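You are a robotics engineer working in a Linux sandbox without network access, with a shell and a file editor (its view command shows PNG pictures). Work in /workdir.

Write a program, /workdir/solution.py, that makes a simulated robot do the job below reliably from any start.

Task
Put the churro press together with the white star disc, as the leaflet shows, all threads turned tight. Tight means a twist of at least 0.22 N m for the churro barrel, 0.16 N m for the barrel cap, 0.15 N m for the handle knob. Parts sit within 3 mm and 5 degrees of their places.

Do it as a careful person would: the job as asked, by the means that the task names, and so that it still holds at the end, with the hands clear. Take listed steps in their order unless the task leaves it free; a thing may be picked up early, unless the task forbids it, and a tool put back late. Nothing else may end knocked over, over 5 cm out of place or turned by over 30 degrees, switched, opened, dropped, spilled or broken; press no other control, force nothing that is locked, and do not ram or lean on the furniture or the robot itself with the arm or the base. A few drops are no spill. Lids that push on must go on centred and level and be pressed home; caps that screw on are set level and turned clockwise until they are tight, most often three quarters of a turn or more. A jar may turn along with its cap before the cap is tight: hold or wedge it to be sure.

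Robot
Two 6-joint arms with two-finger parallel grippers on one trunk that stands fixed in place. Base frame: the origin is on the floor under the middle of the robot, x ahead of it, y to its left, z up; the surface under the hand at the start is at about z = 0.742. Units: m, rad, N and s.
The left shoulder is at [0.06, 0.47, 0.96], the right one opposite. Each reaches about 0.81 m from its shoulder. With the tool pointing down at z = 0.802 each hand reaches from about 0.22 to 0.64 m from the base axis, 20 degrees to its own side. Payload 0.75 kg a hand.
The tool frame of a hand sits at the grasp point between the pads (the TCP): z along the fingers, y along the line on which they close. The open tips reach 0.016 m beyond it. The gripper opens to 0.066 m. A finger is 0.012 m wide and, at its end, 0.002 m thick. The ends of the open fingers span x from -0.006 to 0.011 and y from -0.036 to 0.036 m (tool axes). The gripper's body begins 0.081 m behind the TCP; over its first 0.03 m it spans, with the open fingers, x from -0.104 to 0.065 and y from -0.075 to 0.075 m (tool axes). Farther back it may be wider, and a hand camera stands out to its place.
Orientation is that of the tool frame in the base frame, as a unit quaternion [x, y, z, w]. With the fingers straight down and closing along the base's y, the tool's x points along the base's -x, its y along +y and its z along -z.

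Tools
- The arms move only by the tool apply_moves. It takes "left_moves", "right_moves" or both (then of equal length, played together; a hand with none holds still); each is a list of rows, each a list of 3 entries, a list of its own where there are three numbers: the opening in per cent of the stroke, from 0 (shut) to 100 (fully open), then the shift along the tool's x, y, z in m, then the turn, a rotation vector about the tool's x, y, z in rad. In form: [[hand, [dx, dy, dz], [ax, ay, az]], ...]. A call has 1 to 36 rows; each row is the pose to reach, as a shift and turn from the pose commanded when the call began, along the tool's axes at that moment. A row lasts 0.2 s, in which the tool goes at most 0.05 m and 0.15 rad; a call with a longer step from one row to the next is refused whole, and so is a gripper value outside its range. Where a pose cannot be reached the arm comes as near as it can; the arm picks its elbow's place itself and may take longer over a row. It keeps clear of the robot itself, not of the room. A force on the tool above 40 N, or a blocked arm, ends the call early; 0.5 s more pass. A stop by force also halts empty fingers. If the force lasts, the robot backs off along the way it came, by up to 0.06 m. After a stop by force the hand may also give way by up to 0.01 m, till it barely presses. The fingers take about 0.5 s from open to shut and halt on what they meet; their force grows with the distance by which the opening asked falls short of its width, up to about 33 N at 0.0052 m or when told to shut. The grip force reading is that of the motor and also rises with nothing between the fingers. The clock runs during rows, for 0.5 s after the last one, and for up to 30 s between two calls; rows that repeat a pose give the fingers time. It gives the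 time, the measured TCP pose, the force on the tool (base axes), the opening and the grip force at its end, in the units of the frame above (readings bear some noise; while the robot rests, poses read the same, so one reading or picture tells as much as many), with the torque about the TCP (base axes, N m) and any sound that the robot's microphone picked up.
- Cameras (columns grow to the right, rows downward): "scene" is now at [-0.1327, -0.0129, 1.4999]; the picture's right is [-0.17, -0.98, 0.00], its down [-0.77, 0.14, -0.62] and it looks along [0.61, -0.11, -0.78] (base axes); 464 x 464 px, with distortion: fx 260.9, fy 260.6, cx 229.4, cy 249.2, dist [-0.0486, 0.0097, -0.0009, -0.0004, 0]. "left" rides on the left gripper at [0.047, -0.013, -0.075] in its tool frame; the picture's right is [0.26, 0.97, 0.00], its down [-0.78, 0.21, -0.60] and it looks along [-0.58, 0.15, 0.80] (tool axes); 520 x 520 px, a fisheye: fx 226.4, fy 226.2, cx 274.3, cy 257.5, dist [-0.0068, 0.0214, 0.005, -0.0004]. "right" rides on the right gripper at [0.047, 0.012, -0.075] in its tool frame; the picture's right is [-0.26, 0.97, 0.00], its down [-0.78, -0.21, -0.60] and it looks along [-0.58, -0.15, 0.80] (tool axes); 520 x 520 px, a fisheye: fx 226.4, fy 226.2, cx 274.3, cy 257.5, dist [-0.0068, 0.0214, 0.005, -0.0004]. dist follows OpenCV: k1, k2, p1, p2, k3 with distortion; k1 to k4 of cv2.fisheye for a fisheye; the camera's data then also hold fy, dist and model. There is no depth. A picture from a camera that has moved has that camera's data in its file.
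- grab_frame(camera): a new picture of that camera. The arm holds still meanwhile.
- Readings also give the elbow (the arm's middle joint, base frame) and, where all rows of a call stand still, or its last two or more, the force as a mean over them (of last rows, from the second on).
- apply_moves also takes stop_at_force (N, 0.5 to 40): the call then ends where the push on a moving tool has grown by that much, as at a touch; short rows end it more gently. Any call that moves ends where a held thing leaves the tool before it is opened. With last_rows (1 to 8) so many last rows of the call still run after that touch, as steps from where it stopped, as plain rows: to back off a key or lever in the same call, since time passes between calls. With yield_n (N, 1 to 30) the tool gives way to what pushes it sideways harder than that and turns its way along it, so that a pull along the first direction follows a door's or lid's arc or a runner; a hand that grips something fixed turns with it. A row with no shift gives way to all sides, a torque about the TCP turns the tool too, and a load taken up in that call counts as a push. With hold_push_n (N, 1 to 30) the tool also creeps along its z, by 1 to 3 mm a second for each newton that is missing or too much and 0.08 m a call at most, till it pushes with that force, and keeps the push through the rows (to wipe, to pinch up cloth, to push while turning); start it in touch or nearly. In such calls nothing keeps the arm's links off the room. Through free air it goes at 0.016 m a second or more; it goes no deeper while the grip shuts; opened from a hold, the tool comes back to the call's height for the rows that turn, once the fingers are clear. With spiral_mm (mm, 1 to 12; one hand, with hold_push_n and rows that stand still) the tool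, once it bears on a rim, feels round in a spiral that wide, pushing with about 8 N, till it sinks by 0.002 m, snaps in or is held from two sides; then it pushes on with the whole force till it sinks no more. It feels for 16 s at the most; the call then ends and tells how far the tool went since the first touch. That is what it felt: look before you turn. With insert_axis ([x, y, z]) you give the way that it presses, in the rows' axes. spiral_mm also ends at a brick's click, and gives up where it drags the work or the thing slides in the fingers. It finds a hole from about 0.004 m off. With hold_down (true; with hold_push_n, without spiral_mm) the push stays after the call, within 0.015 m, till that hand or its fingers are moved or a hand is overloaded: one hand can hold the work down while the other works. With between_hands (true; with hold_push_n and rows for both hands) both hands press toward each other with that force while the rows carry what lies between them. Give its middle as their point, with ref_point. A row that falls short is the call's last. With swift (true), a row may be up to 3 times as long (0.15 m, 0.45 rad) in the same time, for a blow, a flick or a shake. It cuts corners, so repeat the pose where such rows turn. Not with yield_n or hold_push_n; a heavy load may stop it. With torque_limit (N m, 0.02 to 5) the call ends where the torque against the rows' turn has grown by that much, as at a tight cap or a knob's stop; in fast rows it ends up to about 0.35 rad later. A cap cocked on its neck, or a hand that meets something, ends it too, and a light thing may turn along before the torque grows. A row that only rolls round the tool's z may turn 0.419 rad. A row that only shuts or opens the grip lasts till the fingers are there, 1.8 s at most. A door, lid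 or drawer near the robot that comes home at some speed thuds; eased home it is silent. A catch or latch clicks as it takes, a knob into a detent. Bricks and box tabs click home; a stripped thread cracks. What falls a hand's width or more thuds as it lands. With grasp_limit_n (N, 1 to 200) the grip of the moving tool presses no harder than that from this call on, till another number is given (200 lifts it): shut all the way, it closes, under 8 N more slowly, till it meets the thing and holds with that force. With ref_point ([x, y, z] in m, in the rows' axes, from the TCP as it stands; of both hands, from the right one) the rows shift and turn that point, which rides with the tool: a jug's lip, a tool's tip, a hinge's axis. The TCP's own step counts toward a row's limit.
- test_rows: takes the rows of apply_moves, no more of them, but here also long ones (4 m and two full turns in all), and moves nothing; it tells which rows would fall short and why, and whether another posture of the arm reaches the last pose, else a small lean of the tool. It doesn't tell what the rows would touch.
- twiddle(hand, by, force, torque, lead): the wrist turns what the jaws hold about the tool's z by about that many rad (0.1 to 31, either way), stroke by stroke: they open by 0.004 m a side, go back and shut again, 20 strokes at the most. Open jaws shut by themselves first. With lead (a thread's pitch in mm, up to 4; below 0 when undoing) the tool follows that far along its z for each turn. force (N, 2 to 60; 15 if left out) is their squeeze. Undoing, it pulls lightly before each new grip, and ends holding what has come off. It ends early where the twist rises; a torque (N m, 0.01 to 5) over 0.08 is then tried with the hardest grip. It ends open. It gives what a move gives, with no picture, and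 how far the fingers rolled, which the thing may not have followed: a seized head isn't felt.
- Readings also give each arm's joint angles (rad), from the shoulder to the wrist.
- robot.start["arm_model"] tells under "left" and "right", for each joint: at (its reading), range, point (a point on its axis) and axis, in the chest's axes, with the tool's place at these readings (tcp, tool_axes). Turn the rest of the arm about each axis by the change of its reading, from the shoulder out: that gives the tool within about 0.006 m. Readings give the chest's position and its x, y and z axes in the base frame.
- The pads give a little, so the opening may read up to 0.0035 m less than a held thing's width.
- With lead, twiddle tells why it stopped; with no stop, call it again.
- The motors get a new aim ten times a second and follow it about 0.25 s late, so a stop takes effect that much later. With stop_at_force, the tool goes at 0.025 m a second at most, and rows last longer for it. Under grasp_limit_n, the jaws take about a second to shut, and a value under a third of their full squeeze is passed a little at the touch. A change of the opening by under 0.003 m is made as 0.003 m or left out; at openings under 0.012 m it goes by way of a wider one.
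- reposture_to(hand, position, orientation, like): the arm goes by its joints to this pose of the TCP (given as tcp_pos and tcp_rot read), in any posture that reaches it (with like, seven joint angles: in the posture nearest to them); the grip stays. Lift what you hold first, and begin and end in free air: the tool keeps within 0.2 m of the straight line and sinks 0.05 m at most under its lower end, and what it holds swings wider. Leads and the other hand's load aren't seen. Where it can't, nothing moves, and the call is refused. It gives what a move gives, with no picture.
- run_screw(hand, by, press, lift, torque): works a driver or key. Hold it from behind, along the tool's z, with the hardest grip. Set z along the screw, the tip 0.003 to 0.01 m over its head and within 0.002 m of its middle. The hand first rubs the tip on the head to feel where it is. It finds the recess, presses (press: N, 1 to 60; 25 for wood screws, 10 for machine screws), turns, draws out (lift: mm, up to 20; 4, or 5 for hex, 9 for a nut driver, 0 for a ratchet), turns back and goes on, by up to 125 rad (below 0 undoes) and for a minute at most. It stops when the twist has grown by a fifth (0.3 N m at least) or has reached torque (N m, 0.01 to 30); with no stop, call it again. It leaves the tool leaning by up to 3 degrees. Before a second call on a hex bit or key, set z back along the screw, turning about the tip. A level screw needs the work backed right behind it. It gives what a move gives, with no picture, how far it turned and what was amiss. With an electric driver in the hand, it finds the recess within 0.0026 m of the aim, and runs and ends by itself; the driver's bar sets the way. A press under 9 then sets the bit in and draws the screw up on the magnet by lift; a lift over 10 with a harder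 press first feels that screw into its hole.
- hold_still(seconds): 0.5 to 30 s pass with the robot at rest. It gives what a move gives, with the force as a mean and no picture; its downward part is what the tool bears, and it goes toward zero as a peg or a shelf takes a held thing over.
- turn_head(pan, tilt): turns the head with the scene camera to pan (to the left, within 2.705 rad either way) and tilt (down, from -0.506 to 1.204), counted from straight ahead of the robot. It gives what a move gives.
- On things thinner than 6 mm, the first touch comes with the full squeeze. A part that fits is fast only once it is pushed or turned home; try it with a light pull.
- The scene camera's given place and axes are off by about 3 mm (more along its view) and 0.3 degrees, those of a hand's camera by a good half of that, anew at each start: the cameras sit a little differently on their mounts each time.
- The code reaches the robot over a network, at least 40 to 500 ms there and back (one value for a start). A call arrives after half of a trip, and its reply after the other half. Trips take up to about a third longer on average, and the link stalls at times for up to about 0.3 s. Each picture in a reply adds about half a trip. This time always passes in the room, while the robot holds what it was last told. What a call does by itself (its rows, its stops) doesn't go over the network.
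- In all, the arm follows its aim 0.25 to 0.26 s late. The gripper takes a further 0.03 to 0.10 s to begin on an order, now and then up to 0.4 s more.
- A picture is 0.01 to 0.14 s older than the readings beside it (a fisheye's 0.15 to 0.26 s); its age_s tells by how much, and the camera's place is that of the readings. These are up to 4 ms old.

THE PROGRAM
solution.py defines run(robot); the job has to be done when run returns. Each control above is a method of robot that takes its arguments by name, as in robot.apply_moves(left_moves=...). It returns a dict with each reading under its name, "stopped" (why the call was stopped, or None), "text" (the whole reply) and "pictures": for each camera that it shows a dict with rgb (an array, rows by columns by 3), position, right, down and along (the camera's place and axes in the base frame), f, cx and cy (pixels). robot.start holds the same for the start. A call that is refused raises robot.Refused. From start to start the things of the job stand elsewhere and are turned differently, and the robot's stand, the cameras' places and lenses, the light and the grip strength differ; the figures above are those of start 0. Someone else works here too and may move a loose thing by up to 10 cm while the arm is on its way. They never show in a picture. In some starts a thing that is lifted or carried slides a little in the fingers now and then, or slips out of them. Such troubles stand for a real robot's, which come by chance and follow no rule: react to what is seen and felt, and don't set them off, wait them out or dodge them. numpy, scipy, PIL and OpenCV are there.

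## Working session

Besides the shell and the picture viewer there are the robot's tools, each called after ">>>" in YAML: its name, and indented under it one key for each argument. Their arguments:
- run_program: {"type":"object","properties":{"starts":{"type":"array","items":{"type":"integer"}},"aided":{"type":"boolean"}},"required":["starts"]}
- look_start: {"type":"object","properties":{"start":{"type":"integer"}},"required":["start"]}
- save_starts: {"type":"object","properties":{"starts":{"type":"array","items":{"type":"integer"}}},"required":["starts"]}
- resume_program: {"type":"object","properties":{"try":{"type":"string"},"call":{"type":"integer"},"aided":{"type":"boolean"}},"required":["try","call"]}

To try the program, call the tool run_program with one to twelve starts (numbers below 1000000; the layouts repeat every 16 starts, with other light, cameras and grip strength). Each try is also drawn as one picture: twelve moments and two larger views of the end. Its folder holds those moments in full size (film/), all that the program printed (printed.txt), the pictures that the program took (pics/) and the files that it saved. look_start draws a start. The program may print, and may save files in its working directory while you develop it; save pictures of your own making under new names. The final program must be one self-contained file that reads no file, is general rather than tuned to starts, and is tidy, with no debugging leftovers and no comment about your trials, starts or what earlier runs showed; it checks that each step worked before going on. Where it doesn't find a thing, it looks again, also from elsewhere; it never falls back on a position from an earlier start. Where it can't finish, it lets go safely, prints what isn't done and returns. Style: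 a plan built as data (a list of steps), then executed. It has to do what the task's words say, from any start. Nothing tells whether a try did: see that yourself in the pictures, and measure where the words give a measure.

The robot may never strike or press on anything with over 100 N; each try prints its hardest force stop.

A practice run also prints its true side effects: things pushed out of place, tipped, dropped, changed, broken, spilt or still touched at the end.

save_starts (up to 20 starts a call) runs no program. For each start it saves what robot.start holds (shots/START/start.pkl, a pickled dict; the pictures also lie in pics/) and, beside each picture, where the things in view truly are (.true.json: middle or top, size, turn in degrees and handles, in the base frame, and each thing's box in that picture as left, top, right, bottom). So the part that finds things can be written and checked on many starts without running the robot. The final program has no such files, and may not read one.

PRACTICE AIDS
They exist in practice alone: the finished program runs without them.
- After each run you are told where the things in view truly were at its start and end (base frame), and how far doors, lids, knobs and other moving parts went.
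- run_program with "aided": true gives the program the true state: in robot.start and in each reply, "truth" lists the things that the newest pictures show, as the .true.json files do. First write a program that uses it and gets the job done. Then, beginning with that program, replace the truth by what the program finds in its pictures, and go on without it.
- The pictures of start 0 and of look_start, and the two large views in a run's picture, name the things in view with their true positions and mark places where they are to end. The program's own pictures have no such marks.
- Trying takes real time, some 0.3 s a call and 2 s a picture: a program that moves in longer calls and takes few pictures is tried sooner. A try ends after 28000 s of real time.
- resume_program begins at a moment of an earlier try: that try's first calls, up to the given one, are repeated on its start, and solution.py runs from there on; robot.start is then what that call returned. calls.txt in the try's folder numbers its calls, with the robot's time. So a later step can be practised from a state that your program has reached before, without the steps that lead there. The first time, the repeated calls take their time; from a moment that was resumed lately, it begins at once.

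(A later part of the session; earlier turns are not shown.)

```bash
cd /workdir; cat src/c_vision.py
```

```text
# ---------------------------------------------------------------- seeing

TABLE_HEIGHT = 0.742
TABLE_COLOUR = np.array([120.0, 155.0, 125.0])
CELL = 4 * MM
GRID = np.stack(np.meshgrid(np.arange(0.14, 0.95, CELL), np.arange(-0.6, 0.7, CELL), indexing="ij"), -1)
MOUNTS = {"left": nudged(np.eye(4), [0.04714, -0.01387, -0.07633, -0.54384, -0.41833, 1.26447]),
          "right": nudged(np.eye(4), [0.04647, 0.01221, -0.07487, -0.44804, -0.58298, 1.76])}
# A finger's outline as its camera sees it (tool axes, y counted from the pad). The first three edges are exact.
FINGER = MM * np.array([(-25.9, 6.87, -51.26), (-1.65, -0.03, 15.88), (8.3, 0.4, 17.27), (17.4, 22.15, -30.07),
                        (31, 27, -42), (34, 28, -56), (30, 28, -74), (-38, 7, -74)])


def plane(height):
    return np.dstack([GRID, np.full(GRID.shape[:2], height)])


def sample(image, pixels, smooth=cv2.INTER_LINEAR):
    """The image's values at an array of pixels, 0 outside it."""
    if not pixels.size:
        return np.zeros(pixels.shape[:-1] + image.shape[2:], image.dtype)
    spots = pixels.astype(np.float32).reshape(len(pixels), -1, 2)
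    return cv2.remap(image, spots, None, smooth).reshape(pixels.shape[:-1] + image.shape[2:])


class Picture:
    """One frame of a camera, with the place it was taken from and a map for each colour."""

    def __init__(self, camera, shot, eye):
        self.camera, self.shot, self.eye = camera, shot, eye
        self.clear = np.ones(shot["rgb"].shape[:2], np.float32)
        self.rgb = self.maps = None

    def project(self, points, eye=None):
        x, y, z = np.moveaxis(carry(inverse(self.eye if eye is None else eye), points), -1, 0)
        k = self.shot["dist"]
        if self.shot["model"] == "fisheye":
            off = np.hypot(x, y) + 1e-12
            angle = np.arctan2(off, z)
            scale = angle * np.polyval([*k[3::-1], 1], angle ** 2) / off
            u, v = x * scale, y * scale
        else:
            x, y = np.clip([x, y] / np.maximum(z, 1e-3), -3, 3)
            square = x * x + y * y
            scale = np.polyval([k[4], k[1], k[0], 1], square)
            u = x * scale + 2 * k[2] * x * y + k[3] * (square + 2 * x * x)
            v = y * scale + 2 * k[3] * x * y + k[2] * (square + 2 * y * y)
        return np.stack([self.shot["cx"] + self.shot["f"] * u, self.shot["cy"] + self.shot["fy"] * v], -1)

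    def mask_hand(self, tool, opening):
        """Marks what the camera's own hand and the rim of its lens hide."""
        clear = np.zeros(self.clear.shape, np.uint8)
        cv2.circle(clear, (round(self.shot["cx"]), round(self.shot["cy"])), round(1.14 * self.shot["f"]), 1, -1)
        rail = MM * np.array([(22, -200, -66), (22, 200, -66), (22, 200, -120), (22, -200, -120)])
        for corners in [(FINGER + (0, opening / 2, 0)) * (1, way, 1) for way in (1, -1)] + [rail]:
            line = np.linspace(corners, np.roll(corners, -1, 0), 30, axis=1).reshape(-1, 3)
            cv2.fillPoly(clear, [self.project(carry(tool, line)).round().astype(np.int32)], 0)
        self.clear = cv2.erode(clear, np.ones((7, 7), np.uint8), borderValue=0).astype(np.float32)

    def shows(self, points):
        return sample(self.clear, self.project(points)) > 0.99

    def develop(self, table_colour):
        """Balances the colours on the table's green and sorts them."""
        self.rgb = (self.shot["rgb"] * (TABLE_COLOUR / table_colour)).astype(np.float32)
        smooth = cv2.GaussianBlur(self.rgb, (0, 0), 0.6) + 4
        red, green, blue = np.moveaxis(smooth, -1, 0)
        total = red + green + blue
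        warm, sallow, light = (red - green) / total, (green - blue) / total, total / TABLE_COLOUR.sum()
        grey = ramp(warm, -0.065, -0.02) * ramp(warm + sallow, 0.17, 0.1) * ramp(warm + sallow, -0.12, -0.06)
        table = ramp(warm, -0.025, -0.06) * ramp(sallow, -0.03, 0.01)
        maps = {"red": ramp(warm - 1.5 * abs(sallow), 0.02, 0.14),
                "blue": ramp(warm + sallow, 0, -0.15),
                "yellow": ramp(sallow, 0.17, 0.28),
                "white": grey * ramp(light, 0.55, 0.85),
                "steel": grey,
                "dark": ramp(light, 0.75, 0.45) * ramp(warm, -0.09, -0.04) * ramp(warm, 0.09, 0.05),
                "wood": ramp(warm, 0, 0.06) * ramp(sallow, 0.03, 0.07) * ramp(sallow, 0.28, 0.2),
                "green": table,
                "other": 1 - table}
        self.maps = {colour: image.astype(np.float32) for colour, image in maps.items()}

    def tint(self, paints, pixels):
        """How much each row of pixels has the colour given for that row."""
        values = np.zeros(pixels.shape[:-1])
        for paint in set(paints):
            values[paints == paint] = sample(self.maps[COLOURS[paint]], pixels[paints == paint])
        return values

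    def outward(self, points, runs, sides):
        """The pixels of edge points and the edges' outward normals in the picture."""
        pixels = self.project(points)
        normals = unit(self.project(points + 1e-4 * runs) - pixels)[:, ::-1] * (1, -1)
        way = np.sign(((self.project(points + 1e-4 * sides) - pixels) * normals).sum(1))
        return pixels, normals * way[:, None]

    def edges(self, pixels, normals, paints, plain, spans):
        """How far along each normal the best edge lies, and whether there is one within its span.

        An edge has to lead out of the given colour, unless it is marked plain: then any step will do."""
        steps = np.arange(-np.ceil(spans.max()) - 3, np.ceil(spans.max()) + 3.1, 0.5)
        lines = pixels[:, None] + steps[:, None] * normals[:, None]
        beside = (normals[:, ::-1] * (1, -1))[:, None]
        colours = sum(sample(self.rgb, lines + k * beside, cv2.INTER_CUBIC) for k in (-1, 0, 1)) / 3
        sharp = 2 * norm(ndimage.gaussian_filter1d(colours, 1.2, axis=1, order=1))
        tint = self.tint(paints, lines)
        leaves = np.where(plain[:, None], 1, np.roll(tint, 4, 1) - np.roll(tint, -4, 1))
        mirrors = (paints == COLOURS.index("steel")) & (spans < 4)
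        leaves[mirrors] = 0.45 + 0.3 * leaves[mirrors]
        peaks = (sharp >= np.roll(sharp, 1, 1)) & (sharp > np.roll(sharp, -1, 1)) & (sharp > 5)
        within = (abs(steps) <= spans[:, None]) & (sample(self.clear, lines) > 0.99)
        merit = (peaks & within) * ramp(leaves, 0.3, 0.7) * np.minimum(sharp, 40)
        merit *= np.exp(-0.7 * (steps / spans[:, None]) ** 2)
        rows, best = np.arange(len(pixels)), merit.argmax(1)
        before, peak, after = (sharp[rows, np.clip(best + k, 0, len(steps) - 1)] for k in (-1, 0, 1))
        between = np.clip(0.5 * (before - after) / np.minimum(before - 2 * peak + after, -1e-6), -1, 1)
        return steps[best] + 0.5 * between, merit[rows, best] > 0


@dataclass
class Outline:
    """The edge points of one thing that a picture should show."""
    points: np.ndarray
    pixels: np.ndarray
    normals: np.ndarray
    paints: np.ndarray
    plain: np.ndarray


class World:
    """A Kalman filter over the errors of the arms and cameras, the table's height and the poses of the parts.

    Each part's pose is kept relative to what bears it: the table, a hand or another part."""

    PLAY = np.array([0.6 * MM] * 3 + [0.25 * DEG] * 3)

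    def __init__(self):
        doubts = {"table": [12 * MM], "scene": [4 * MM] * 3 + [0.35 * DEG] * 3}
        for side in SIDES:
            doubts[side, "offset"] = [0.025, 0.025, 0.03, 0.05, 0.045, 0.045]
            doubts[side, "sag"] = [0, 0.002, 0.002, 0, 0.004, 0]
            doubts[side, "play"] = self.PLAY
            doubts[side, "mount"] = [2 * MM] * 3 + [0.15 * DEG] * 3
        doubts.update({name: np.zeros(6) for name in KINDS})
        ends = np.cumsum([len(doubt) for doubt in doubts.values()])
        self.at = {key: np.arange(end - len(doubts[key]), end) for key, end in zip(doubts, ends)}
        self.state = np.zeros(ends[-1])
        self.doubt = np.diag(np.concatenate(list(doubts.values())) ** 2)
        self.bearer, self.placed = {}, {}
        self.joints, self.opening = {}, {}
        self.table_colour = {}
        self.bare = GRID[50:115:3, 110:230:3].reshape(-1, 2)
        self.missing = set()

    # ---- what is believed

    def height(self):
        return self.pose("table")[2, 3]

    def bend(self, side, q, state=None):
        """By how much the joints truly stand beyond their readings."""
        state = self.state if state is None else state
        return state[self.at[side, "offset"]] + state[self.at[side, "sag"]] * (burden(q) - (0, 7, 3, 0, 0, 0))

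    def tool(self, side, q, state=None):
        state = self.state if state is None else state
        return nudged(links(side, q + self.bend(side, q, state))[2], state[self.at[side, "play"]])

    def postures(self, side, tool):
        """The joint readings at which the tool truly has a pose."""
        found = postures(side, nudged(tool, -self.state[self.at[side, "play"]]))
        return [q - self.bend(side, q - self.bend(side, q)) for q in found]

    def pose(self, name, state=None):
        state = self.state if state is None else state
        if name == "table":
            return shift(z=TABLE_HEIGHT + state[self.at[name][0]])
        if name in SIDES:
            return self.tool(name, self.joints[name], state)
        return self.pose(self.bearer[name], state) @ nudged(self.placed[name], state[self.at[name]])

    def relative(self, name, frame):
        return inverse(self.pose(frame)) @ self.pose(name)

    def entries(self, name):
        """The entries of the state on which a pose depends."""
        if name in SIDES:
            return [i for key in ("offset", "sag", "play") for i in self.at[name, key]]
        return list(self.at[name]) + (self.entries(self.bearer[name]) if name in KINDS else [])

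    def root(self, name):
        return self.root(self.bearer[name]) if name in KINDS else name

    def borne(self, name):
        """All that rests on a thing, however indirectly."""
        return [each for part, bearer in self.bearer.items() if bearer == name for each in [part] + self.borne(part)]

    def put(self, name, bearer, pose):
        """Takes a part to be at that pose of the base frame, borne by that thing."""
        self.bearer[name], self.placed[name] = bearer, inverse(self.pose(bearer)) @ pose
        self.state[self.at[name]] = self.doubt[self.at[name]] = self.doubt[:, self.at[name]] = 0
        self.missing.discard(name)

    def loosen(self, name, shifts, turns, pivot=None):
        """Allows that a part has moved by about so much along and about its bearer's axes."""
        lever = np.eye(6)
        if pivot is not None:
            lever[:3, 3:] = np.cross(self.placed[name][:3, 3] - pivot, np.eye(3))
        self.doubt[np.ix_(self.at[name], self.at[name])] += lever @ np.diag(np.r_[shifts, turns] ** 2) @ lever.T

    def let_slide(self, name, by):
        """Allows that a part has slid on the table."""
        spins = KINDS[name].symmetry or abs(self.pose(name)[2, 2]) < 0.9
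        self.loosen(name, (by, by, 0), (0, 0, min(by / 0.06, 0.2) if spins else 0))

    def lay(self, name, pose, within):
        self.put(name, "table", pose)
        self.loosen(name, (0, 0, 0.15 * MM), (0.1 * DEG, 0.1 * DEG, 0))
        self.let_slide(name, within)

    def ground(self, spot):
        """The height of the table, or of the board, at a spot."""
        on_board = "board" in self.bearer and np.all(
            abs(carry(inverse(self.pose("board")), [*spot[:2], 0])[:2]) < BOARD_HALF)
        return self.height() + BOARD_HEIGHT * on_board

    # ---- what a camera should see

    def eye(self, camera, shot, state):
        if camera in SIDES:
            return self.pose(camera, state) @ nudged(MOUNTS[camera], state[self.at[camera, "mount"]])
        given = shift(*shot["position"])
        given[:3, :3] = Rotation.from_matrix(np.c_[shot["right"], shot["down"], shot["along"]]).as_matrix()
        return given @ nudged(np.eye(4), state[self.at["scene"]])

    def picture(self, camera, shot):
        picture = Picture(camera, shot, self.eye(camera, shot, self.state))
        self.mask(picture)
        bare = np.c_[self.bare, np.full(len(self.bare), self.height())]
        pixels = thinned(picture.project(bare[picture.shows(bare)]), 3)
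        colours = sample(cv2.blur(shot["rgb"], (3, 3)), pixels).astype(float) + 1
        greenness = (2 * colours[:, 1] - colours[:, 0] - colours[:, 2]) / colours.sum(1)
        green = (greenness > 0.08) & (colours[:, 1] > 1.05 * colours[:, 0]) & (colours[:, 1] > 40)
        if green.sum() > 30:
            self.table_colour[camera] = np.median(colours[green], axis=0)
        picture.develop(self.table_colour.get(camera, TABLE_COLOUR))
        return picture

    def mask(self, picture):
        """Marks where the robot hides the view."""
        if picture.camera in SIDES:
            picture.mask_hand(self.pose(picture.camera), self.opening[picture.camera])
        for side in set(SIDES) - {picture.camera}:
            centres, radii = self.balls(side, self.joints[side], self.opening[side])
            sight = unit(centres - picture.eye[:3, 3])
            first = unit(np.cross(sight, (0.3, 0.5, 0.8)))
            angle = np.arange(12)[:, None, None] * np.pi / 6
            rims = centres + 1.15 * radii[:, None] * (np.cos(angle) * first + np.sin(angle) * np.cross(sight, first))
            for rim in picture.project(rims).swapaxes(0, 1)[sight @ picture.eye[:3, 2] > 0.2]:
                cv2.fillConvexPoly(picture.clear, rim.round().astype(np.int32), 0)

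    def balls(self, side, q, opening):
        """The centres and radii of balls that fill an arm, the fingers first."""
        elbow, wrist, tool = links(side, q + self.bend(side, q))
        hand = hand_balls(side, opening)
        forearm = wrist[:3, 3] + np.linspace(0.1, 1, 10)[:, None] * (elbow[:3, 3] - wrist[:3, 3])
        centres = carry(nudged(tool, self.state[self.at[side, "play"]]), hand[:, :3])
        return np.vstack([centres, forearm]), np.r_[hand[:, 3], np.full(10, 38 * MM)]

    def strike(self, eye, points, poses):
        """How far along the rays through the points the first of the parts is met, and its paint."""
        depth, paint = np.full(len(points), np.inf), np.full(len(points), -1)
        for name, pose in poses.items():
            hit, colour = KINDS[name].shape.strike(pose, eye, points)
            depth, paint = np.minimum(depth, hit), np.where(hit < depth, colour, paint)
        return depth, paint

    def outline(self, picture, name, poses):
        eye = picture.eye[:3, 3]
        points, runs, sides, paints, creases = KINDS[name].shape.contour(poses[name], eye)
        pixels, normals = picture.outward(points, runs, sides)
        keep = spread(np.c_[pixels, 2 * normals, 3 * creases], 2.5 if picture.camera in SIDES else 1.5)
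        keep = keep[picture.shows(points[keep])]
        depth, behind = self.strike(eye, points[keep] + 0.15 * MM * sides[keep], poses)
        pale = [COLOURS.index("white"), COLOURS.index("steel")]
        plain = creases[keep] | (behind == paints[keep]) | (np.isin(behind, pale) & np.isin(paints[keep], pale))
        seen = depth > 0.997
        keep = keep[seen]
        return Outline(points[keep], pixels[keep], normals[keep], paints[keep], plain[seen])

    def finger_outline(self, picture, tool):
        edges = [(corners[k] + part * (corners[k + 1] - corners[k]), unit(corners[k + 1] - corners[k]), side)
                 for corners in ((FINGER + (0, self.opening[picture.camera] / 2, 0)) * (1, way, 1) for way in (1, -1))
                 for k, side, parts in ((0, (-1, 0, 0), np.linspace(0, 0.96, 30)),
                                        (1, (0, 0, 1), np.linspace(0.25, 0.75, 8)),
                                        (2, (1, 0, 0.3), np.linspace(0.1, 1, 30))) for part in parts]
        points, runs, sides = np.array(edges, float).swapaxes(0, 1) @ tool[:3, :3].T
        points = points + tool[:3, 3]
        return Outline(points, *picture.outward(points, runs, sides),
                       np.full(len(edges), COLOURS.index("other")), np.zeros(len(edges), bool))

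    # ---- learning from a picture

    def fit(self, picture, names):
        """Fits the named outlines (a side stands for its fingers). Gives the state, its doubt, and for each
        outline how many of its points should show and the share of those that lie on an edge."""
        camera = picture.camera
        entries = self.entries(camera) + list(self.at[camera, "mount"]) if camera in SIDES else self.at["scene"]
        eye_slope = slope(lambda x: self.eye(camera, picture.shot, x), self.state, entries)
        slopes = {name: slope(lambda x: self.pose(name, x), self.state, self.entries(name)) for name in names}
        state, doubt, support = self.state.copy(), self.doubt, {}
        for narrowing in (1, 0.8, 0.55, 0.35, 0.2, 0.1, 0, 0):
            picture.eye = self.eye(camera, picture.shot, state)
            poses = {name: self.pose(name, state) for name in self.bearer if name not in self.missing}
            information, pull = np.zeros_like(doubt), np.zeros_like(state)
            for name in names:
                pose = self.pose(name, state)
                line = self.finger_outline(picture, pose) if name in SIDES else self.outline(picture, name, poses)
                support[name] = (len(line.points), 0.0)
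                if len(line.points) < 10:
                    continue
                steep = np.array([((picture.project(line.points + 1e-5 * axis) - line.pixels) * line.normals).sum(1)
                                  for axis in np.eye(3)]).T / 1e-5
                rows = (np.c_[steep, np.cross(line.points - pose[:3, 3], steep)] @ slopes[name]
                        - np.c_[steep, np.cross(line.points - picture.eye[:3, 3], steep)] @ eye_slope)
                spans = 2 + narrowing * np.minimum(2.5 * np.sqrt(abs((rows @ self.doubt) * rows).sum(1)), 26)
                spans = np.minimum(spans, 2 + narrowing * 2.5 * np.sqrt(abs(((rows @ self.doubt) * rows).sum(1))))
                offs, found = picture.edges(line.pixels, line.normals, line.paints, line.plain, spans)
                found &= ~line.plain | (spans < 4.5)
                scatter = spans / 5
                weights = found / (scatter ** 2 + offs ** 2) / (1 + found.sum() / 25)
                information += rows.T @ (rows * weights[:, None])
                pull += rows.T @ (weights * (offs + rows @ (state - self.state)))
                counts = np.where(line.plain, 0.3, 1)
                support[name] = (len(offs), float((found & (abs(offs) < 1.1)) @ counts / counts.sum()))
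            doubt = np.linalg.solve(np.eye(len(state)) + self.doubt @ information, self.doubt)
            state = self.state + doubt @ pull
        return state, (doubt + doubt.T) / 2, support

    def accept(self, picture, state, doubt):
        self.state, self.doubt = state, doubt
        picture.eye = self.eye(picture.camera, picture.shot, state)

    def learn_mount(self, picture):
        """Finds how a hand's camera sits from where its fingers appear."""
        picture.clear[:] = 1
        state, doubt, support = self.fit(picture, [picture.camera])
        good = support[picture.camera][1] > 0.4
        self.accept(picture, *((state, doubt) if good else (self.state, self.doubt)))
        self.mask(picture)

    def learn(self, picture, names=None):
        """Updates the belief from a picture, leaving out parts that are not as believed. Gives their support."""
        names = [name for name in names or self.bearer if name in self.bearer and name not in self.missing]
        for name in names:
            if self.bearer[name] == "table":
                self.let_slide(name, 0.15 * MM)
        results, eased = {}, set()
        while True:
            state, doubt, support = self.fit(picture, names)
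            results.update(support)
            poor = [name for name, (count, share) in support.items() if count >= 10 and share < 0.45]
            if not poor:
                self.accept(picture, state, doubt)
                return {name: share for name, (count, share) in results.items() if count >= 10}
            for name in poor:
                if self.bearer[name] == "table" and support[name][0] >= 30 and name not in eased:
                    self.let_slide(name, 5 * MM)
                    eased.add(name)
                else:
                    names.remove(name)

    def relax(self, side, share):
        """Forgets a share of what was seen of an arm's play, as it moves."""
        at = self.at[side, "play"]
        self.state[at] *= 1 - share
        self.doubt[at] *= 1 - share
        self.doubt[:, at] *= 1 - share
        self.doubt[at, at] += (1 - (1 - share) ** 2) * self.PLAY ** 2

    # ---- searching a picture

    def sightings(self, picture, name, rests):
        """The places where a part may lie, as (merit, pose), the best first."""
        kind, found = KINDS[name], []
        for tilt in rests:
            rest = kind.resting(tilt)
            level = self.height() + carry(rest, kind.shape.middle)[2] * (name != "plunger" or tilt > 0)
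            blobs = (sample(picture.maps[kind.colour] * picture.clear, picture.project(plane(level))) > 0.5)
            if name == "plunger" and not tilt:
                blobs = ndimage.binary_opening(blobs, iterations=3)
            labels, count = ndimage.label(blobs)
            period = 2 * np.pi if abs(np.cos(tilt)) < 0.9 else kind.symmetry
            for label in range(1, count + 1):
                cells = GRID[labels == label]
                if not 0.1 * min(kind.shape.reach, 0.04) ** 2 < len(cells) * CELL ** 2 / np.pi < 3 * kind.shape.reach ** 2:
                    continue
                spot = cells.mean(0)
                floor = self.height() if name == "board" else self.ground(spot)
                along = np.linalg.svd(cells - spot, full_matrices=False)[2][0]
                turns = np.arctan2(along[1], along[0]) + np.arange(0, period or 0.1, 15 * DEG)
                found.append(max((self.match(picture, name, shift(*spot, floor) @ turn("z", angle) @ rest)
                                  for angle in turns), key=lambda each: each[0]))
        return sorted(found, key=lambda each: -each[0])

    def match(self, picture, name, pose):
        """Slides a part to where its outline best parts its colour from the table's. Gives merit and pose."""
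        merit = 0.0
        for step in (4 * MM, 1.3 * MM):
            line = self.outline(picture, name, {name: pose})
            points, normals = line.points[~line.plain], line.normals[~line.plain]
            if len(points) < 10:
                return 0.0, pose
            slides = step * np.array([(x, y, 0) for x in range(-5, 6) for y in range(-5, 6)])
            pixels = picture.project(points + slides[:, None])
            margin = normals * (1.8 if picture.camera in SIDES else 1.0)
            colour = picture.maps[KINDS[name].colour]
            around = picture.maps["green" if pose[2, 3] < self.height() + 0.01 or lean(pose) > 0.1 else "wood"]
            merits = (sample(colour, pixels - margin) - sample(colour, pixels + margin)).mean(1)
            merits *= ramp(sample(around, pixels + 2.5 * margin).mean(1), 0.1, 0.45)
            merit, pose = merits.max(), shift(*slides[merits.argmax()]) @ pose
        return merit * ramp(picture.shows(carry(pose, KINDS[name].shape.hull)).mean(), 0.4, 0.9), pose


def hand_balls(side, opening):
    """Rows (x, y, z, radius) of balls that fill a hand, in its tool frame."""
    finger = FINGER_BALLS + (0, opening / 2, 0, 0)
    return np.vstack([finger, finger * (1, -1, 1, 1), BODY_BALLS * (1, -1 if side == "left" else 1, 1, 1)])


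FINGER_BALLS = MM * np.array(
    [(x, 1.5, 14.5, 2) for x in (-3, 2, 7)] + [(x, 3, 9, 3.5) for x in (-3, 2, 7)]
    + [(x, 5.5, 1, 5.5) for x in (-3, 6)] + [(x, 9, -9, 8) for x in (-5, 7)]
    + [(x, 13, -22, 11) for x in (-8, 8)] + [(x, 16, -38, 12) for x in (-14, 0, 15)]
    + [(x, 17, -57, 14) for x in (-18, 0, 18)])
BODY_BALLS = MM * np.array(
    [(x, y, -85, 20) for x in (-23, 7) for y in (-62, -37, -12, 12, 37, 62)] + [(34, 12, -86, 13), (53, 12, -82, 16)]
    + [(x, y, z, 17) for x, z in ((-103, -110), (-80, -120), (-55, -123)) for y in (-10, 10)]
    + [(-5, 0, -120, 38), (0, 0, -150, 42), (0, 0, -180, 38), (0, 0, -203, 36)])
```

```bash
cd /workdir; cat dev/lib.py dev/t.py dev/cam.py; cat solution.py; cat dev/arm1.py
```

```text
import glob,pickle,json,sys,os,time
os.environ['OMP_NUM_THREADS']='1'; os.environ['OPENBLAS_NUM_THREADS']='1'
for f in sorted(glob.glob('/workdir/src/*.py')): exec(compile(open(f).read(),f,'exec'))
np.set_printoptions(suppress=True,linewidth=200,precision=3)
from cam import sheet
TN={'board':'disc board','ribbon disc':'ribbon disc','star disc':'star disc','ring':'sealing ring','foot':'churro press foot','barrel':'churro barrel','plunger':'plunger','cap':'barrel cap','handle':'cross handle','knob':'handle knob'}
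def overlay(w,pic,S=2):
    im=cv2.resize(pic.shot['rgb'],None,fx=S,fy=S,interpolation=cv2.INTER_CUBIC); im[cv2.resize(pic.clear,None,fx=S,fy=S)<.5]//=2
    poses={n:w.pose(n) for n in w.bearer if n not in w.missing}
    for n in poses:
        o=w.outline(pic,n,poses)
        for u,p in zip(o.pixels,o.plain): cv2.circle(im,tuple(((u+.5)*S-.5).round().astype(int)),0 if S<3 else 1,(255,0,255) if p else (0,255,255),-1)
    return im
def truth(s):
    T={}
    for c in ['scene','left','right']:
        for t in json.load(open(f'/workdir/shots/{s}/pics/000_{c}.true.json'))['things']: T[t['name']]=t
    return T
def errs(w,T): return {n:((carry(w.pose(n),KINDS[n].shape.middle)-T[TN[n]]['centre'])*1e3).round(1).tolist() for n in w.bearer if TN[n] in T}
def setstate(w,st):
    for s in SIDES: w.joints[s]=np.delete(st[s+'_joint angles'],2); w.opening[s]=st[s+'_opening']
from lib import *
ims=[]
for s in(4,13,14):
    L=pickle.load(open(f'../runs/006_start{s}/log.pkl','rb')); w=World()
    st=[l for l in L if l['tag']=='move'][1]['state']; setstate(w,st); l=[l for l in L if l['tag']=='scene'][0]; T=truth(s)
    t0=time.time(); pic=w.picture('scene',l['pic'])
    for n,k in KINDS.items():
        c=w.sightings(pic,n,k.rests[:1]); print(n,[round(float(x[0]),2) for x in c[:3]],end='; ')
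        if c: w.lay(n,c[0][1],.01)
    print(time.time()-t0); print({k:round(v,2) for k,v in w.learn(pic).items()},time.time()-t0); print(errs(w,T)); ims.append(overlay(w,pic,3)[450:950,300:1100])
    d=pickle.load(open(f'../shots/{s}/start.pkl','rb')); setstate(w,d)
    for side in SIDES:
        pic=w.picture(side,d['pictures'][side]); w.learn_mount(pic); print({k:round(v,2) for k,v in w.learn(pic).items()},time.time()-t0)
        print(np.degrees(w.state[w.at[side,'offset']]).round(1),w.state[w.at[side,'mount']]*1e3)
        if side=='left': ims.append(overlay(w,pic)[150:650,100:900])
    print(errs(w,T))
sheet(ims,2)
import numpy as np, cv2
def camR(pic): 
    M=np.array([pic['right'],pic['down'],pic['along']],float).T
    u,_,vt=np.linalg.svd(M); return u@vt
def proj(pic,X):
    X=np.asarray(X,float); x,y,z=X[...,0],X[...,1],X[...,2]; k=pic['dist']
    if pic['model']=='fisheye':
        r=np.hypot(x,y)+1e-12; t=np.arctan2(r,z); t2=t*t
        s=t*(1+t2*(k[0]+t2*(k[1]+t2*(k[2]+t2*k[3]))))/r; u,v=x*s,y*s
    else:
        a,b=x/z,y/z; r2=a*a+b*b; s=1+r2*(k[0]+r2*(k[1]+r2*k[4]))
        u=a*s+2*k[2]*a*b+k[3]*(r2+2*a*a); v=b*s+k[2]*(r2+2*b*b)+2*k[3]*a*b
    return np.stack([pic['cx']+pic['f']*u,pic['cy']+pic['fy']*v],-1)
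def wproj(pic,P): return proj(pic,(np.asarray(P)-pic['position'])@camR(pic))
def view(pic,target,f=700,n=600,up=(0,0,1)):
    z=np.asarray(target)-pic['position']; z/=np.linalg.norm(z); x=np.cross(z,up); x/=np.linalg.norm(x); y=np.cross(z,x)
    u,v=np.meshgrid((np.arange(n)-n/2)/f,(np.arange(n)-n/2)/f)
    D=z+u[...,None]*x+v[...,None]*y
    m=proj(pic,D@camR(pic)).astype(np.float32)
    return cv2.remap(pic['rgb'],m[...,0],m[...,1],cv2.INTER_CUBIC)
def sheet(ims,cols,fn='/workdir/dev/v.png'):
    h=max(i.shape[0] for i in ims); w=max(i.shape[1] for i in ims)
    ims=[np.pad(i,((0,h-i.shape[0]),(0,w-i.shape[1]),(0,0))) for i in ims]
    while len(ims)%cols: ims.append(np.zeros_like(ims[0]))
    cv2.imwrite(fn,np.vstack([np.hstack(ims[i:i+cols]) for i in range(0,len(ims),cols)])[...,::-1])
import numpy as np, cv2, pickle
from scipy.spatial.transform import Rotation as Rot
def rv(v): return Rot.from_rotvec(v).as_matrix()
def logr(R): return Rot.from_matrix(R).as_rotvec()
def unit(v): v=np.asarray(v,float); return v/np.linalg.norm(v)
def Rx(a): c,s=np.cos(a),np.sin(a); return np.array([[1,0,0],[0,c,-s],[0,s,c]])
def Ry(a): c,s=np.cos(a),np.sin(a); return np.array([[c,0,s],[0,1,0],[-s,0,c]])
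def Rz(a): c,s=np.cos(a),np.sin(a); return np.array([[c,-s,0],[s,c,0],[0,0,1]])
DOWN=np.diag([-1.,1,-1])
def down(yaw=0,pitch=0,roll=0): return Rz(yaw)@Ry(-pitch)@DOWN@Rz(roll)
MIR=np.diag([1.,-1,1])
SH=np.array([.06,-.47,.96]); UA=(.0595,.3); FA=.3; HL=.1997
LO=np.array([-3.054,-1.815,.035,-3.054,-1.832,-3.054]); HI=np.array([3.054,1.221,3.106,3.054,2.199,3.054])
def fk(side,q):
    A=Rz(q[0])@Ry(q[1]); e=SH+A@[UA[0],0,UA[1]]
    B=A@Ry(q[2]-np.pi/2); w=e+B[:,0]*FA
    R=B@Rx(q[3])@Ry(q[4]+np.pi/2)@Rz(q[5]); p=w+HL*R[:,2]
    if side=='left': return MIR@p,MIR@R@MIR,MIR@e,MIR@w
    return p,R,e,w
def ik(side,p,R,flip=False):
    p=np.asarray(p,float)
    if side=='left': p,R=MIR@p,MIR@R@MIR
    w=p-HL*R[:,2]-SH; r=np.hypot(w[0],w[1]); d=np.linalg.norm(w); U=np.hypot(*UA); a0=np.arctan2(*UA)
    if d>U+FA-1e-4: return None
    q0=np.arctan2(w[1],w[0]); bend=np.arccos((d*d-U*U-FA*FA)/(2*U*FA))
    q1=np.arctan2(r,w[2])-np.arctan2(FA*np.sin(bend),U+FA*np.cos(bend))-a0; q2=bend+a0
    B=Rz(q0)@Ry(q1+q2-np.pi/2); z=B.T@R[:,2]
    q4=np.arccos(np.clip(z[0],-1,1)); q3=np.arctan2(z[1],-z[2])
    if flip: q4=-q4; q3=q3-np.pi*np.sign(q3)
    C=(B@Rx(q3)@Ry(q4+np.pi/2)).T@R
    return np.array([q0,q1,q2,q3,q4,np.arctan2(C[1,0],C[0,0])])
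def shoulder(side): return MIR@SH if side=='left' else SH.copy()
def radial(side,p): d=np.asarray(p)[:2]-shoulder(side)[:2]; return np.arctan2(d[1],d[0])
class Arm:
    def __init__(s,robot,side):
        s.r=robot; s.side=side; s.last=robot.start
        s.cp,s.cR=s.pose(); s.g=100
        s.cR=down()
        s.last=robot.reposture_to(hand=side,position=list(s.cp),orientation=[0,1,0,0],like=s.last[side+'_joint angles'])
    def pose(s):
        return np.array(s.last[s.side+'_tcp_pos']),Rot.from_quat(s.last[s.side+'_tcp_rot']).as_matrix()
    def play(s,poses,**kw):
        for k in range(0,len(poses),36):
            rows=[[s.g,list(s.cR.T@(p-s.cp)),list(logr(s.cR.T@R))] for p,R in poses[k:k+36]]
            s.last=s.r.apply_moves(**{s.side+'_moves':rows},**kw); s.cp,s.cR=poses[k:k+36][-1]
        q,Q=s.pose()
        if np.linalg.norm(q-s.cp)>.06 or s.last['stopped']: print('off',s.last['stopped'],q,s.cp); s.cp,s.cR=q,Q
        LOG.append(dict(tag='move',side=s.side,state={k:v for k,v in s.last.items() if k not in('pictures',)},cmd=(s.cp,s.cR)))
        return s.last
    def go(s,p,R=None,g=None,hold=1,**kw):
        R=s.cR if R is None else R; s.g=s.g if g is None else g
        q=ik(s.side,p,R)
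        if q is None or (q<LO).any() or (q>HI).any() or abs(q[3])>2: print('unreachable',np.round(p,3)); return None
        q0=ik(s.side,s.cp,s.cR); n=1
        while True:
            P=[fk(s.side,q0+(q-q0)*i/n)[:2] for i in range(n+1)]
            if all(np.linalg.norm(a[0]-b[0])<.04 and np.linalg.norm(logr(a[1].T@b[1]))<.13 for a,b in zip(P,P[1:])): break
            n+=1
        return s.play(P[1:]+P[-1:]*hold,**kw)
LOG=[]
def shot(a,tag,cam=None):
    cam=cam or a.side
    r=a.r.grab_frame(camera=cam)
    LOG.append(dict(tag=tag,cam=cam,side=a.side,pic=r['pictures'][cam],truth=r.get('truth'),state={k:v for k,v in a.last.items() if k not in('pictures','text')},cmd=(a.cp,a.cR)))
    return r
def run(robot):
  try:
    L=Arm(robot,'left'); R=Arm(robot,'right')
    L.go([.33,.2,1.0],down(-.8)); R.go([.3,-.25,1.08],down(.9,.3)); R.go([.3,-.1,1.08],down(1.0,1.57)); R.go([.3,-.04,1.08],down(1.06,1.57))
    for roll in(0,-.5,-1.3,-2.07,1.07,2.64):
        L.go([.39,.13,.96],down(-1.0,0,roll)); shot(R,'hand'); LOG[-1]['state']={k:v for k,v in L.last.items() if k!='pictures'}
    R.go([.3,-.25,1.08],down(.9,.3)); L.go([.33,.3,1.0],down(-.8))
    R.go([.36,-.1,1.0],down(.9,0,-2.2)); shot(R,'deck'); R.go([.36,-.1,.86],down(.9,0,-2.2)); shot(R,'deck'); shot(R,'deck','scene')
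    for x in(.26,.24,.22,.2,.18):
        d=R.cR.T@(np.array([x,-.1,.80])-R.cp); print(x,robot.test_rows(right_moves=[[100,list(d),[0,0,0]]])['text'][:200])
  finally:
    pickle.dump(LOG,open('log.pkl','wb'))
class Arm:
    def __init__(s,robot,side):
        s.r=robot; s.side=side; s.last=robot.start
        s.cp,s.cR=s.pose(); s.g=100
        s.cR=down()
        s.last=robot.reposture_to(hand=side,position=list(s.cp),orientation=[0,1,0,0],like=s.last[side+'_joint angles'])
    def pose(s):
        return np.array(s.last[s.side+'_tcp_pos']),Rot.from_quat(s.last[s.side+'_tcp_rot']).as_matrix()
    def play(s,poses,**kw):
        for k in range(0,len(poses),36):
            rows=[[s.g,list(s.cR.T@(p-s.cp)),list(logr(s.cR.T@R))] for p,R in poses[k:k+36]]
            s.last=s.r.apply_moves(**{s.side+'_moves':rows},**kw); s.cp,s.cR=poses[k:k+36][-1]
        q,Q=s.pose()
        if np.linalg.norm(q-s.cp)>.06 or s.last['stopped']: print('off',s.last['stopped'],q,s.cp); s.cp,s.cR=q,Q
        LOG.append(dict(tag='move',side=s.side,state={k:v for k,v in s.last.items() if k not in('pictures',)},cmd=(s.cp,s.cR)))
        return s.last
    def go(s,p,R=None,g=None,hold=1,**kw):
        R=s.cR if R is None else R; s.g=s.g if g is None else g
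        q=ik(s.side,p,R)
        if q is None or (q<LO).any() or (q>HI).any() or abs(q[3])>2: print('unreachable',np.round(p,3)); return None
        q0=ik(s.side,s.cp,s.cR); n=1
        while True:
            P=[fk(s.side,q0+(q-q0)*i/n)[:2] for i in range(n+1)]
            if all(np.linalg.norm(a[0]-b[0])<.04 and np.linalg.norm(logr(a[1].T@b[1]))<.13 for a,b in zip(P,P[1:])): break
            n+=1
        return s.play(P[1:]+P[-1:]*hold,**kw)
LOG=[]
def shot(a,tag,cam=None):
    cam=cam or a.side
    r=a.r.grab_frame(camera=cam)
    LOG.append(dict(tag=tag,cam=cam,side=a.side,pic=r['pictures'][cam],truth=r.get('truth'),state={k:v for k,v in a.last.items() if k not in('pictures','text')},cmd=(a.cp,a.cR)))
    return r
```

View /workdir/start0/pics/000_scene.png

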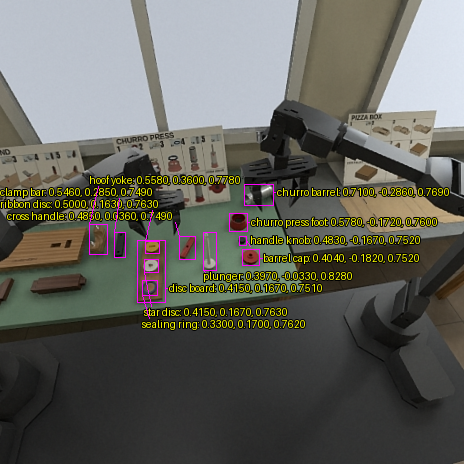

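```bash
cd /workdir; cat dev/list.py; python dev/list.py | head -70; cat shots/0/pics/000_scene.true.json | head -c 2500; ls runs/006_start4 runs/006_start4/*/ | head -80
```

```text
import json,pickle,numpy as np
from PIL import Image
names=["churro press foot","star disc","sealing ring","ribbon disc","plunger","cross handle","churro barrel","barrel cap","handle knob","disc board"]
for s in range(16):
    T={}
    for c in ['scene','left','right']:
        for t in json.load(open(f'shots/{s}/pics/000_{c}.true.json'))['things']: T[t['name']]=t
    d=pickle.load(open(f'shots/{s}/start.pkl','rb'))
    print('start',s,d['left_tcp_pos'],d['right_tcp_pos'],d['head pan, tilt'])
    for n in names:
        if n in T: t=T[n]; print('   ',n,t['centre'],t['size'],t['yaw'],t['tilt'],t['foot_top_z'])
        else: print('   ',n,'MISSING')
    print('    others',[(n,T[n]['centre'][:2]) for n in T if n not in names])
start 0 [0.3413, 0.0858, 1.0085] [0.2956, -0.1925, 1.0949] [-0.173, 0.902]
    churro press foot [0.578, -0.172, 0.76] [0.071, 0.071, 0.036] 139.0 0 [0.742, 0.778]
    star disc [0.415, 0.167, 0.763] [0.05, 0.05, 0.006] 88.0 0 [0.76, 0.766]
    sealing ring [0.33, 0.17, 0.762] [0.05, 0.05, 0.004] 88.0 0 [0.76, 0.764]
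    ribbon disc [0.5, 0.163, 0.763] [0.05, 0.05, 0.006] 88.0 0 [0.76, 0.766]
    plunger [0.397, -0.033, 0.828] [0.043, 0.043, 0.173] 10.0 0 [0.742, 0.915]
    cross handle [0.485, 0.036, 0.749] [0.1, 0.022, 0.014] 152.0 0 [0.742, 0.757]
    churro barrel [0.71, -0.286, 0.769] [0.056, 0.056, 0.12] 114.0 92 [0.739, 0.799]
    barrel cap [0.404, -0.182, 0.752] [0.058, 0.058, 0.02] 12.0 0 [0.742, 0.762]
    handle knob [0.483, -0.167, 0.752] [0.028, 0.028, 0.019] -68.0 0 [0.742, 0.761]
    disc board [0.415, 0.167, 0.751] [0.08, 0.25, 0.018] -92.0 0 [0.742, 0.76]
    others [('clamp bar', [0.546, 0.285]), ('hoof yoke', [0.558, 0.36])]
start 1 [0.3755, 0.2705, 0.9825] [0.335, -0.108, 1.0093] [0.215, 1.002]
    churro press foot [0.586, -0.044, 0.751] [0.071, 0.071, 0.036] -85.0 0 [0.733, 0.769]
    star disc [0.412, 0.283, 0.754] [0.05, 0.05, 0.006] 76.0 0 [0.751, 0.757]
    sealing ring [0.33, 0.303, 0.753] [0.05, 0.05, 0.004] 76.0 0 [0.751, 0.755]
    ribbon disc [0.495, 0.262, 0.754] [0.05, 0.05, 0.006] 76.0 0 [0.751, 0.757]
    plunger [0.474, -0.045, 0.819] [0.043, 0.043, 0.173] 49.0 0 [0.733, 0.906]
    cross handle [0.366, -0.054, 0.74] [0.1, 0.022, 0.014] -50.0 0 [0.733, 0.748]
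    churro barrel [0.548, 0.058, 0.76] [0.056, 0.056, 0.12] -178.0 92 [0.73, 0.79]
    barrel cap [0.395, 0.126, 0.743] [0.058, 0.058, 0.02] -55.0 0 [0.733, 0.753]
    handle knob [0.532, 0.151, 0.743] [0.028, 0.028, 0.019] -9.0 0 [0.733, 0.752]
    disc board [0.412, 0.283, 0.742] [0.08, 0.25, 0.018] -104.0 0 [0.733, 0.751]
    others [('clamp bar', [0.519, 0.388]), ('hoof yoke', [0.529, 0.463]), ('wooden post', [0.365, 0.57])]
start 2 [0.3462, 0.2327, 1.0542] [0.3493, -0.0406, 0.9609] [0.19, 0.855]
    churro press foot [0.464, 0.131, 0.757] [0.071, 0.071, 0.036] 174.0 0 [0.739, 0.775]
    star disc [0.393, 0.275, 0.76] [0.05, 0.05, 0.006] 92.0 0 [0.757, 0.763]
    sealing ring [0.308, 0.271, 0.759] [0.05, 0.05, 0.004] 92.0 0 [0.757, 0.761]
    ribbon disc [0.478, 0.279, 0.76] [0.05, 0.05, 0.006] 92.0 0 [0.757, 0.763]
    plunger [0.356, 0.097, 0.825] [0.043, 0.043, 0.173] -86.0 0 [0.739, 0.911]
    cross handle [0.555, -0.039, 0.746] [0.1, 0.022, 0.014] -176.0 0 [0.739, 0.753]
    churro barrel [0.335, -0.097, 0.765] [0.056, 0.056, 0.12] 70.0 92 [0.736, 0.795]
    barrel cap [0.597, 0.122, 0.749] [0.058, 0.058, 0.02] -77.0 0 [0.739, 0.759]
    handle knob [0.445, 0.388, 0.748] [0.028, 0.028, 0.019] 168.0 0 [0.739, 0.758]
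    disc board [0.393, 0.275, 0.748] [0.08, 0.25, 0.018] -88.0 0 [0.739, 0.757]
    others [('clamp bar', [0.48, 0.455]), ('hoof yoke', [0.481, 0.53])]
start 3 [0.338, 0.1005, 1.0338] [0.2621, -0.1221, 1.0727] [-0.028, 0.902]
    churro press foot [0.568, -0.169, 0.759] [0.071, 0.071, 0.036] 168.0 0 [0.741, 0.777]
    star disc [0.509, 0.162, 0.762] [0.05, 0.05, 0.006] 85.0 0 [0.759, 0.765]
    sealing ring [0.424, 0.169, 0.761] [0.05, 0.05, 0.004] 85.0 0 [0.759, 0.763]
    ribbon disc [0.593, 0.155, 0.762] [0.05, 0.05, 0.006] 85.0 0 [0.759, 0.765]
    plunger [0.504, -0.264, 0.827] [0.043, 0.043, 0.173] -18.0 0 [0.741, 0.913]
    cross handle [0.586, 0.035, 0.748] [0.1, 0.022, 0.014] 61.0 0 [0.741, 0.755]
    churro barrel [0.367, -0.172, 0.767] [0.056, 0.056, 0.12] 170.0 92 [0.738, 0.797]
    barrel cap [0.388, -0.007, 0.751] [0.058, 0.058, 0.02] -96.0 0 [0.741, 0.761]
    handle knob [0.451, -0.086, 0.75] [0.028, 0.028, 0.019] 177.0 0 [0.741, 0.76]
    disc board [0.509, 0.162, 0.75] [0.08, 0.25, 0.018] -95.0 0 [0.741, 0.759]
    others [('clamp bar', [0.515, 0.262]), ('hoof yoke', [0.523, 0.337]), ('wooden post', [0.356, 0.44])]
start 4 [0.3317, 0.1191, 0.9844] [0.3521, -0.2236, 1.0376] [-0.024, 1.063]
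    churro press foot [0.352, -0.039, 0.75] [0.071, 0.071, 0.036] 9.0 0 [0.732, 0.768]
    star disc [0.344, 0.13, 0.753] [0.05, 0.05, 0.006] 90.0 0 [0.75, 0.756]
    sealing ring [0.259, 0.129, 0.752] [0.05, 0.05, 0.004] 90.0 0 [0.75, 0.754]
    ribbon disc [0.429, 0.13, 0.753] [0.05, 0.05, 0.006] 90.0 0 [0.75, 0.756]
    plunger [0.555, -0.222, 0.818] [0.043, 0.043, 0.173] -59.0 0 [0.732, 0.904]
    cross handle [0.315, -0.32, 0.739] [0.1, 0.022, 0.014] 31.0 0 [0.732, 0.746]
    churro barrel [0.35, -0.198, 0.759] [0.056, 0.056, 0.12] -159.0 92 [0.729, 0.788]
    barrel cap [0.525, -0.026, 0.742] [0.058, 0.058, 0.02] 178.0 0 [0.732, 0.752]
    handle knob [0.505, 0.059, 0.741] [0.028, 0.028, 0.019] -11.0 0 [0.732, 0.751]
    disc board [0.344, 0.13, 0.741] [0.08, 0.25, 0.018] -90.0 0 [0.732, 0.75]
    others [('clamp bar', [0.438, 0.277]), ('hoof yoke', [0.443, 0.352]), ('wooden post', [0.271, 0.448]), ('leaflet', [0.724, 0.048])]
start 5 [0.3393, 0.0956, 0.9911] [0.3657, -0.2001, 1.0407] [-0.012, 0.735]
    churro press foot [0.576, -0.242, 0.751] [0.071, 0.071, 0.036] 58.0 0 [0.733, 0.769]
    star disc [0.671, 0.154, 0.754] [0.05, 0.05, 0.006] 59.0 0 [0.751, 0.757]
    sealing ring [0.598, 0.198, 0.753] [0.05, 0.05, 0.004] 59.0 0 [0.751, 0.755]
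    ribbon disc MISSING
    plunger [0.648, -0.139, 0.82] [0.043, 0.043, 0.173] 63.0 0 [0.733, 0.906]
    cross handle [0.453, -0.097, 0.741] [0.1, 0.022, 0.014] 111.0 0 [0.733, 0.748]
    churro barrel [0.546, 0.056, 0.76] [0.056, 0.056, 0.12] -86.0 92 [0.73, 0.79]
    barrel cap [0.36, -0.051, 0.743] [0.058, 0.058, 0.02] 39.0 0 [0.733, 0.753]
    handle knob [0.432, 0.017, 0.743] [0.028, 0.028, 0.019] -117.0 0 [0.733, 0.752]
{"time_s": 0.0, "things": [{"name": "churro press foot", "centre": [0.578, -0.172, 0.76], "size": [0.071, 0.071, 0.036], "yaw": 139.0, "tilt": 0, "foot_top_z": [0.742, 0.778], "box": [229, 213, 247, 231]}, {"name": "star disc", "centre": [0.415, 0.167, 0.763], "size": [0.05, 0.05, 0.006], "yaw": 88.0, "tilt": 0, "foot_top_z": [0.76, 0.766], "box": [144, 259, 158, 272]}, {"name": "sealing ring", "centre": [0.33, 0.17, 0.762], "size": [0.05, 0.05, 0.004], "yaw": 88.0, "tilt": 0, "foot_top_z": [0.76, 0.764], "box": [142, 280, 157, 295]}, {"name": "plunger", "centre": [0.397, -0.033, 0.828], "size": [0.043, 0.043, 0.173], "yaw": 10.0, "tilt": 0, "foot_top_z": [0.742, 0.915], "box": [203, 232, 216, 270]}, {"name": "cross handle", "centre": [0.485, 0.036, 0.749], "size": [0.1, 0.022, 0.014], "yaw": 152.0, "tilt": 0, "foot_top_z": [0.742, 0.757], "box": [179, 236, 195, 259]}, {"name": "churro barrel", "centre": [0.71, -0.286, 0.769], "size": [0.056, 0.056, 0.12], "yaw": 114.0, "tilt": 92, "foot_top_z": [0.739, 0.799], "box": [244, 184, 273, 205]}, {"name": "barrel cap", "centre": [0.404, -0.182, 0.752], "size": [0.058, 0.058, 0.02], "yaw": 12.0, "tilt": 0, "foot_top_z": [0.742, 0.762], "box": [242, 249, 259, 265]}, {"name": "handle knob", "centre": [0.483, -0.167, 0.752], "size": [0.028, 0.028, 0.019], "yaw": -68.0, "tilt": 0, "foot_top_z": [0.742, 0.761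], "box": [239, 236, 246, 245]}, {"name": "disc board", "centre": [0.415, 0.167, 0.751], "size": [0.08, 0.25, 0.018], "yaw": -92.0, "tilt": 0, "foot_top_z": [0.742, 0.76], "box": [137, 240, 165, 302]}, {"name": "ribbon disc", "centre": [0.5, 0.163, 0.763], "size": [0.05, 0.05, 0.006], "yaw": 88.0, "tilt": 0, "foot_top_z": [0.76, 0.766], "box": [145, 241, 159, 253]}, {"name": "clamp bar", "centre": [0.546, 0.285, 0.749], "size": [0.026, 0.112, 0.014], "yaw": -92.0, "tilt": 0, "foot_top_z": [0.742, 0.756], "box": [114, 232, 125, 257]}, {"name": "hoof yoke", "centre": [0.558, 0.36, 0.778], "size": [0.032, 0.112, 0.072], "yaw": -92.0, "tilt": 0, "foot_top_z": [0.742, 0.814], "box": [89, 224, 107, 254]}]}runs/006_start4:
calls.txt
film
film.png
log.pkl
pics
printed.txt
solution.py

runs/006_start4/film/:
00_0s.png
01_10s.png
02_14s.png
03_29s.png
04_40s.png
05_50s.png
06_62s.png
07_76s.png
08_94s.png
09_106s.png
10_120s.png
11_127s.png

runs/006_start4/pics/:
000_left.json
000_left.png
000_right.json
000_right.png
000_scene.json
000_scene.png
007_scene.json
007_scene.png
009_scene.json
009_scene.png
011_scene.json
011_scene.png
015_left.json
015_left.png
017_left.json
017_left.png
020_left.json
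020_left.png
022_left.json
022_left.png
025_left.json
025_left.png
028_left.json
028_left.png
033_left.json
033_left.png
035_left.json
035_left.png
037_left.json
037_left.png
040_left.json
040_left.png
042_left.json
042_left.png
048_right.json
048_right.png
051_right.json
051_right.png
053_right.json
053_right.png
056_right.json
056_right.png
058_right.json
058_right.png
061_right.json
061_right.png
066_right.json
066_right.png
068_right.json
068_right.png
071_right.json
071_right.png
073_right.json
073_right.png
076_right.json
076_right.png
```

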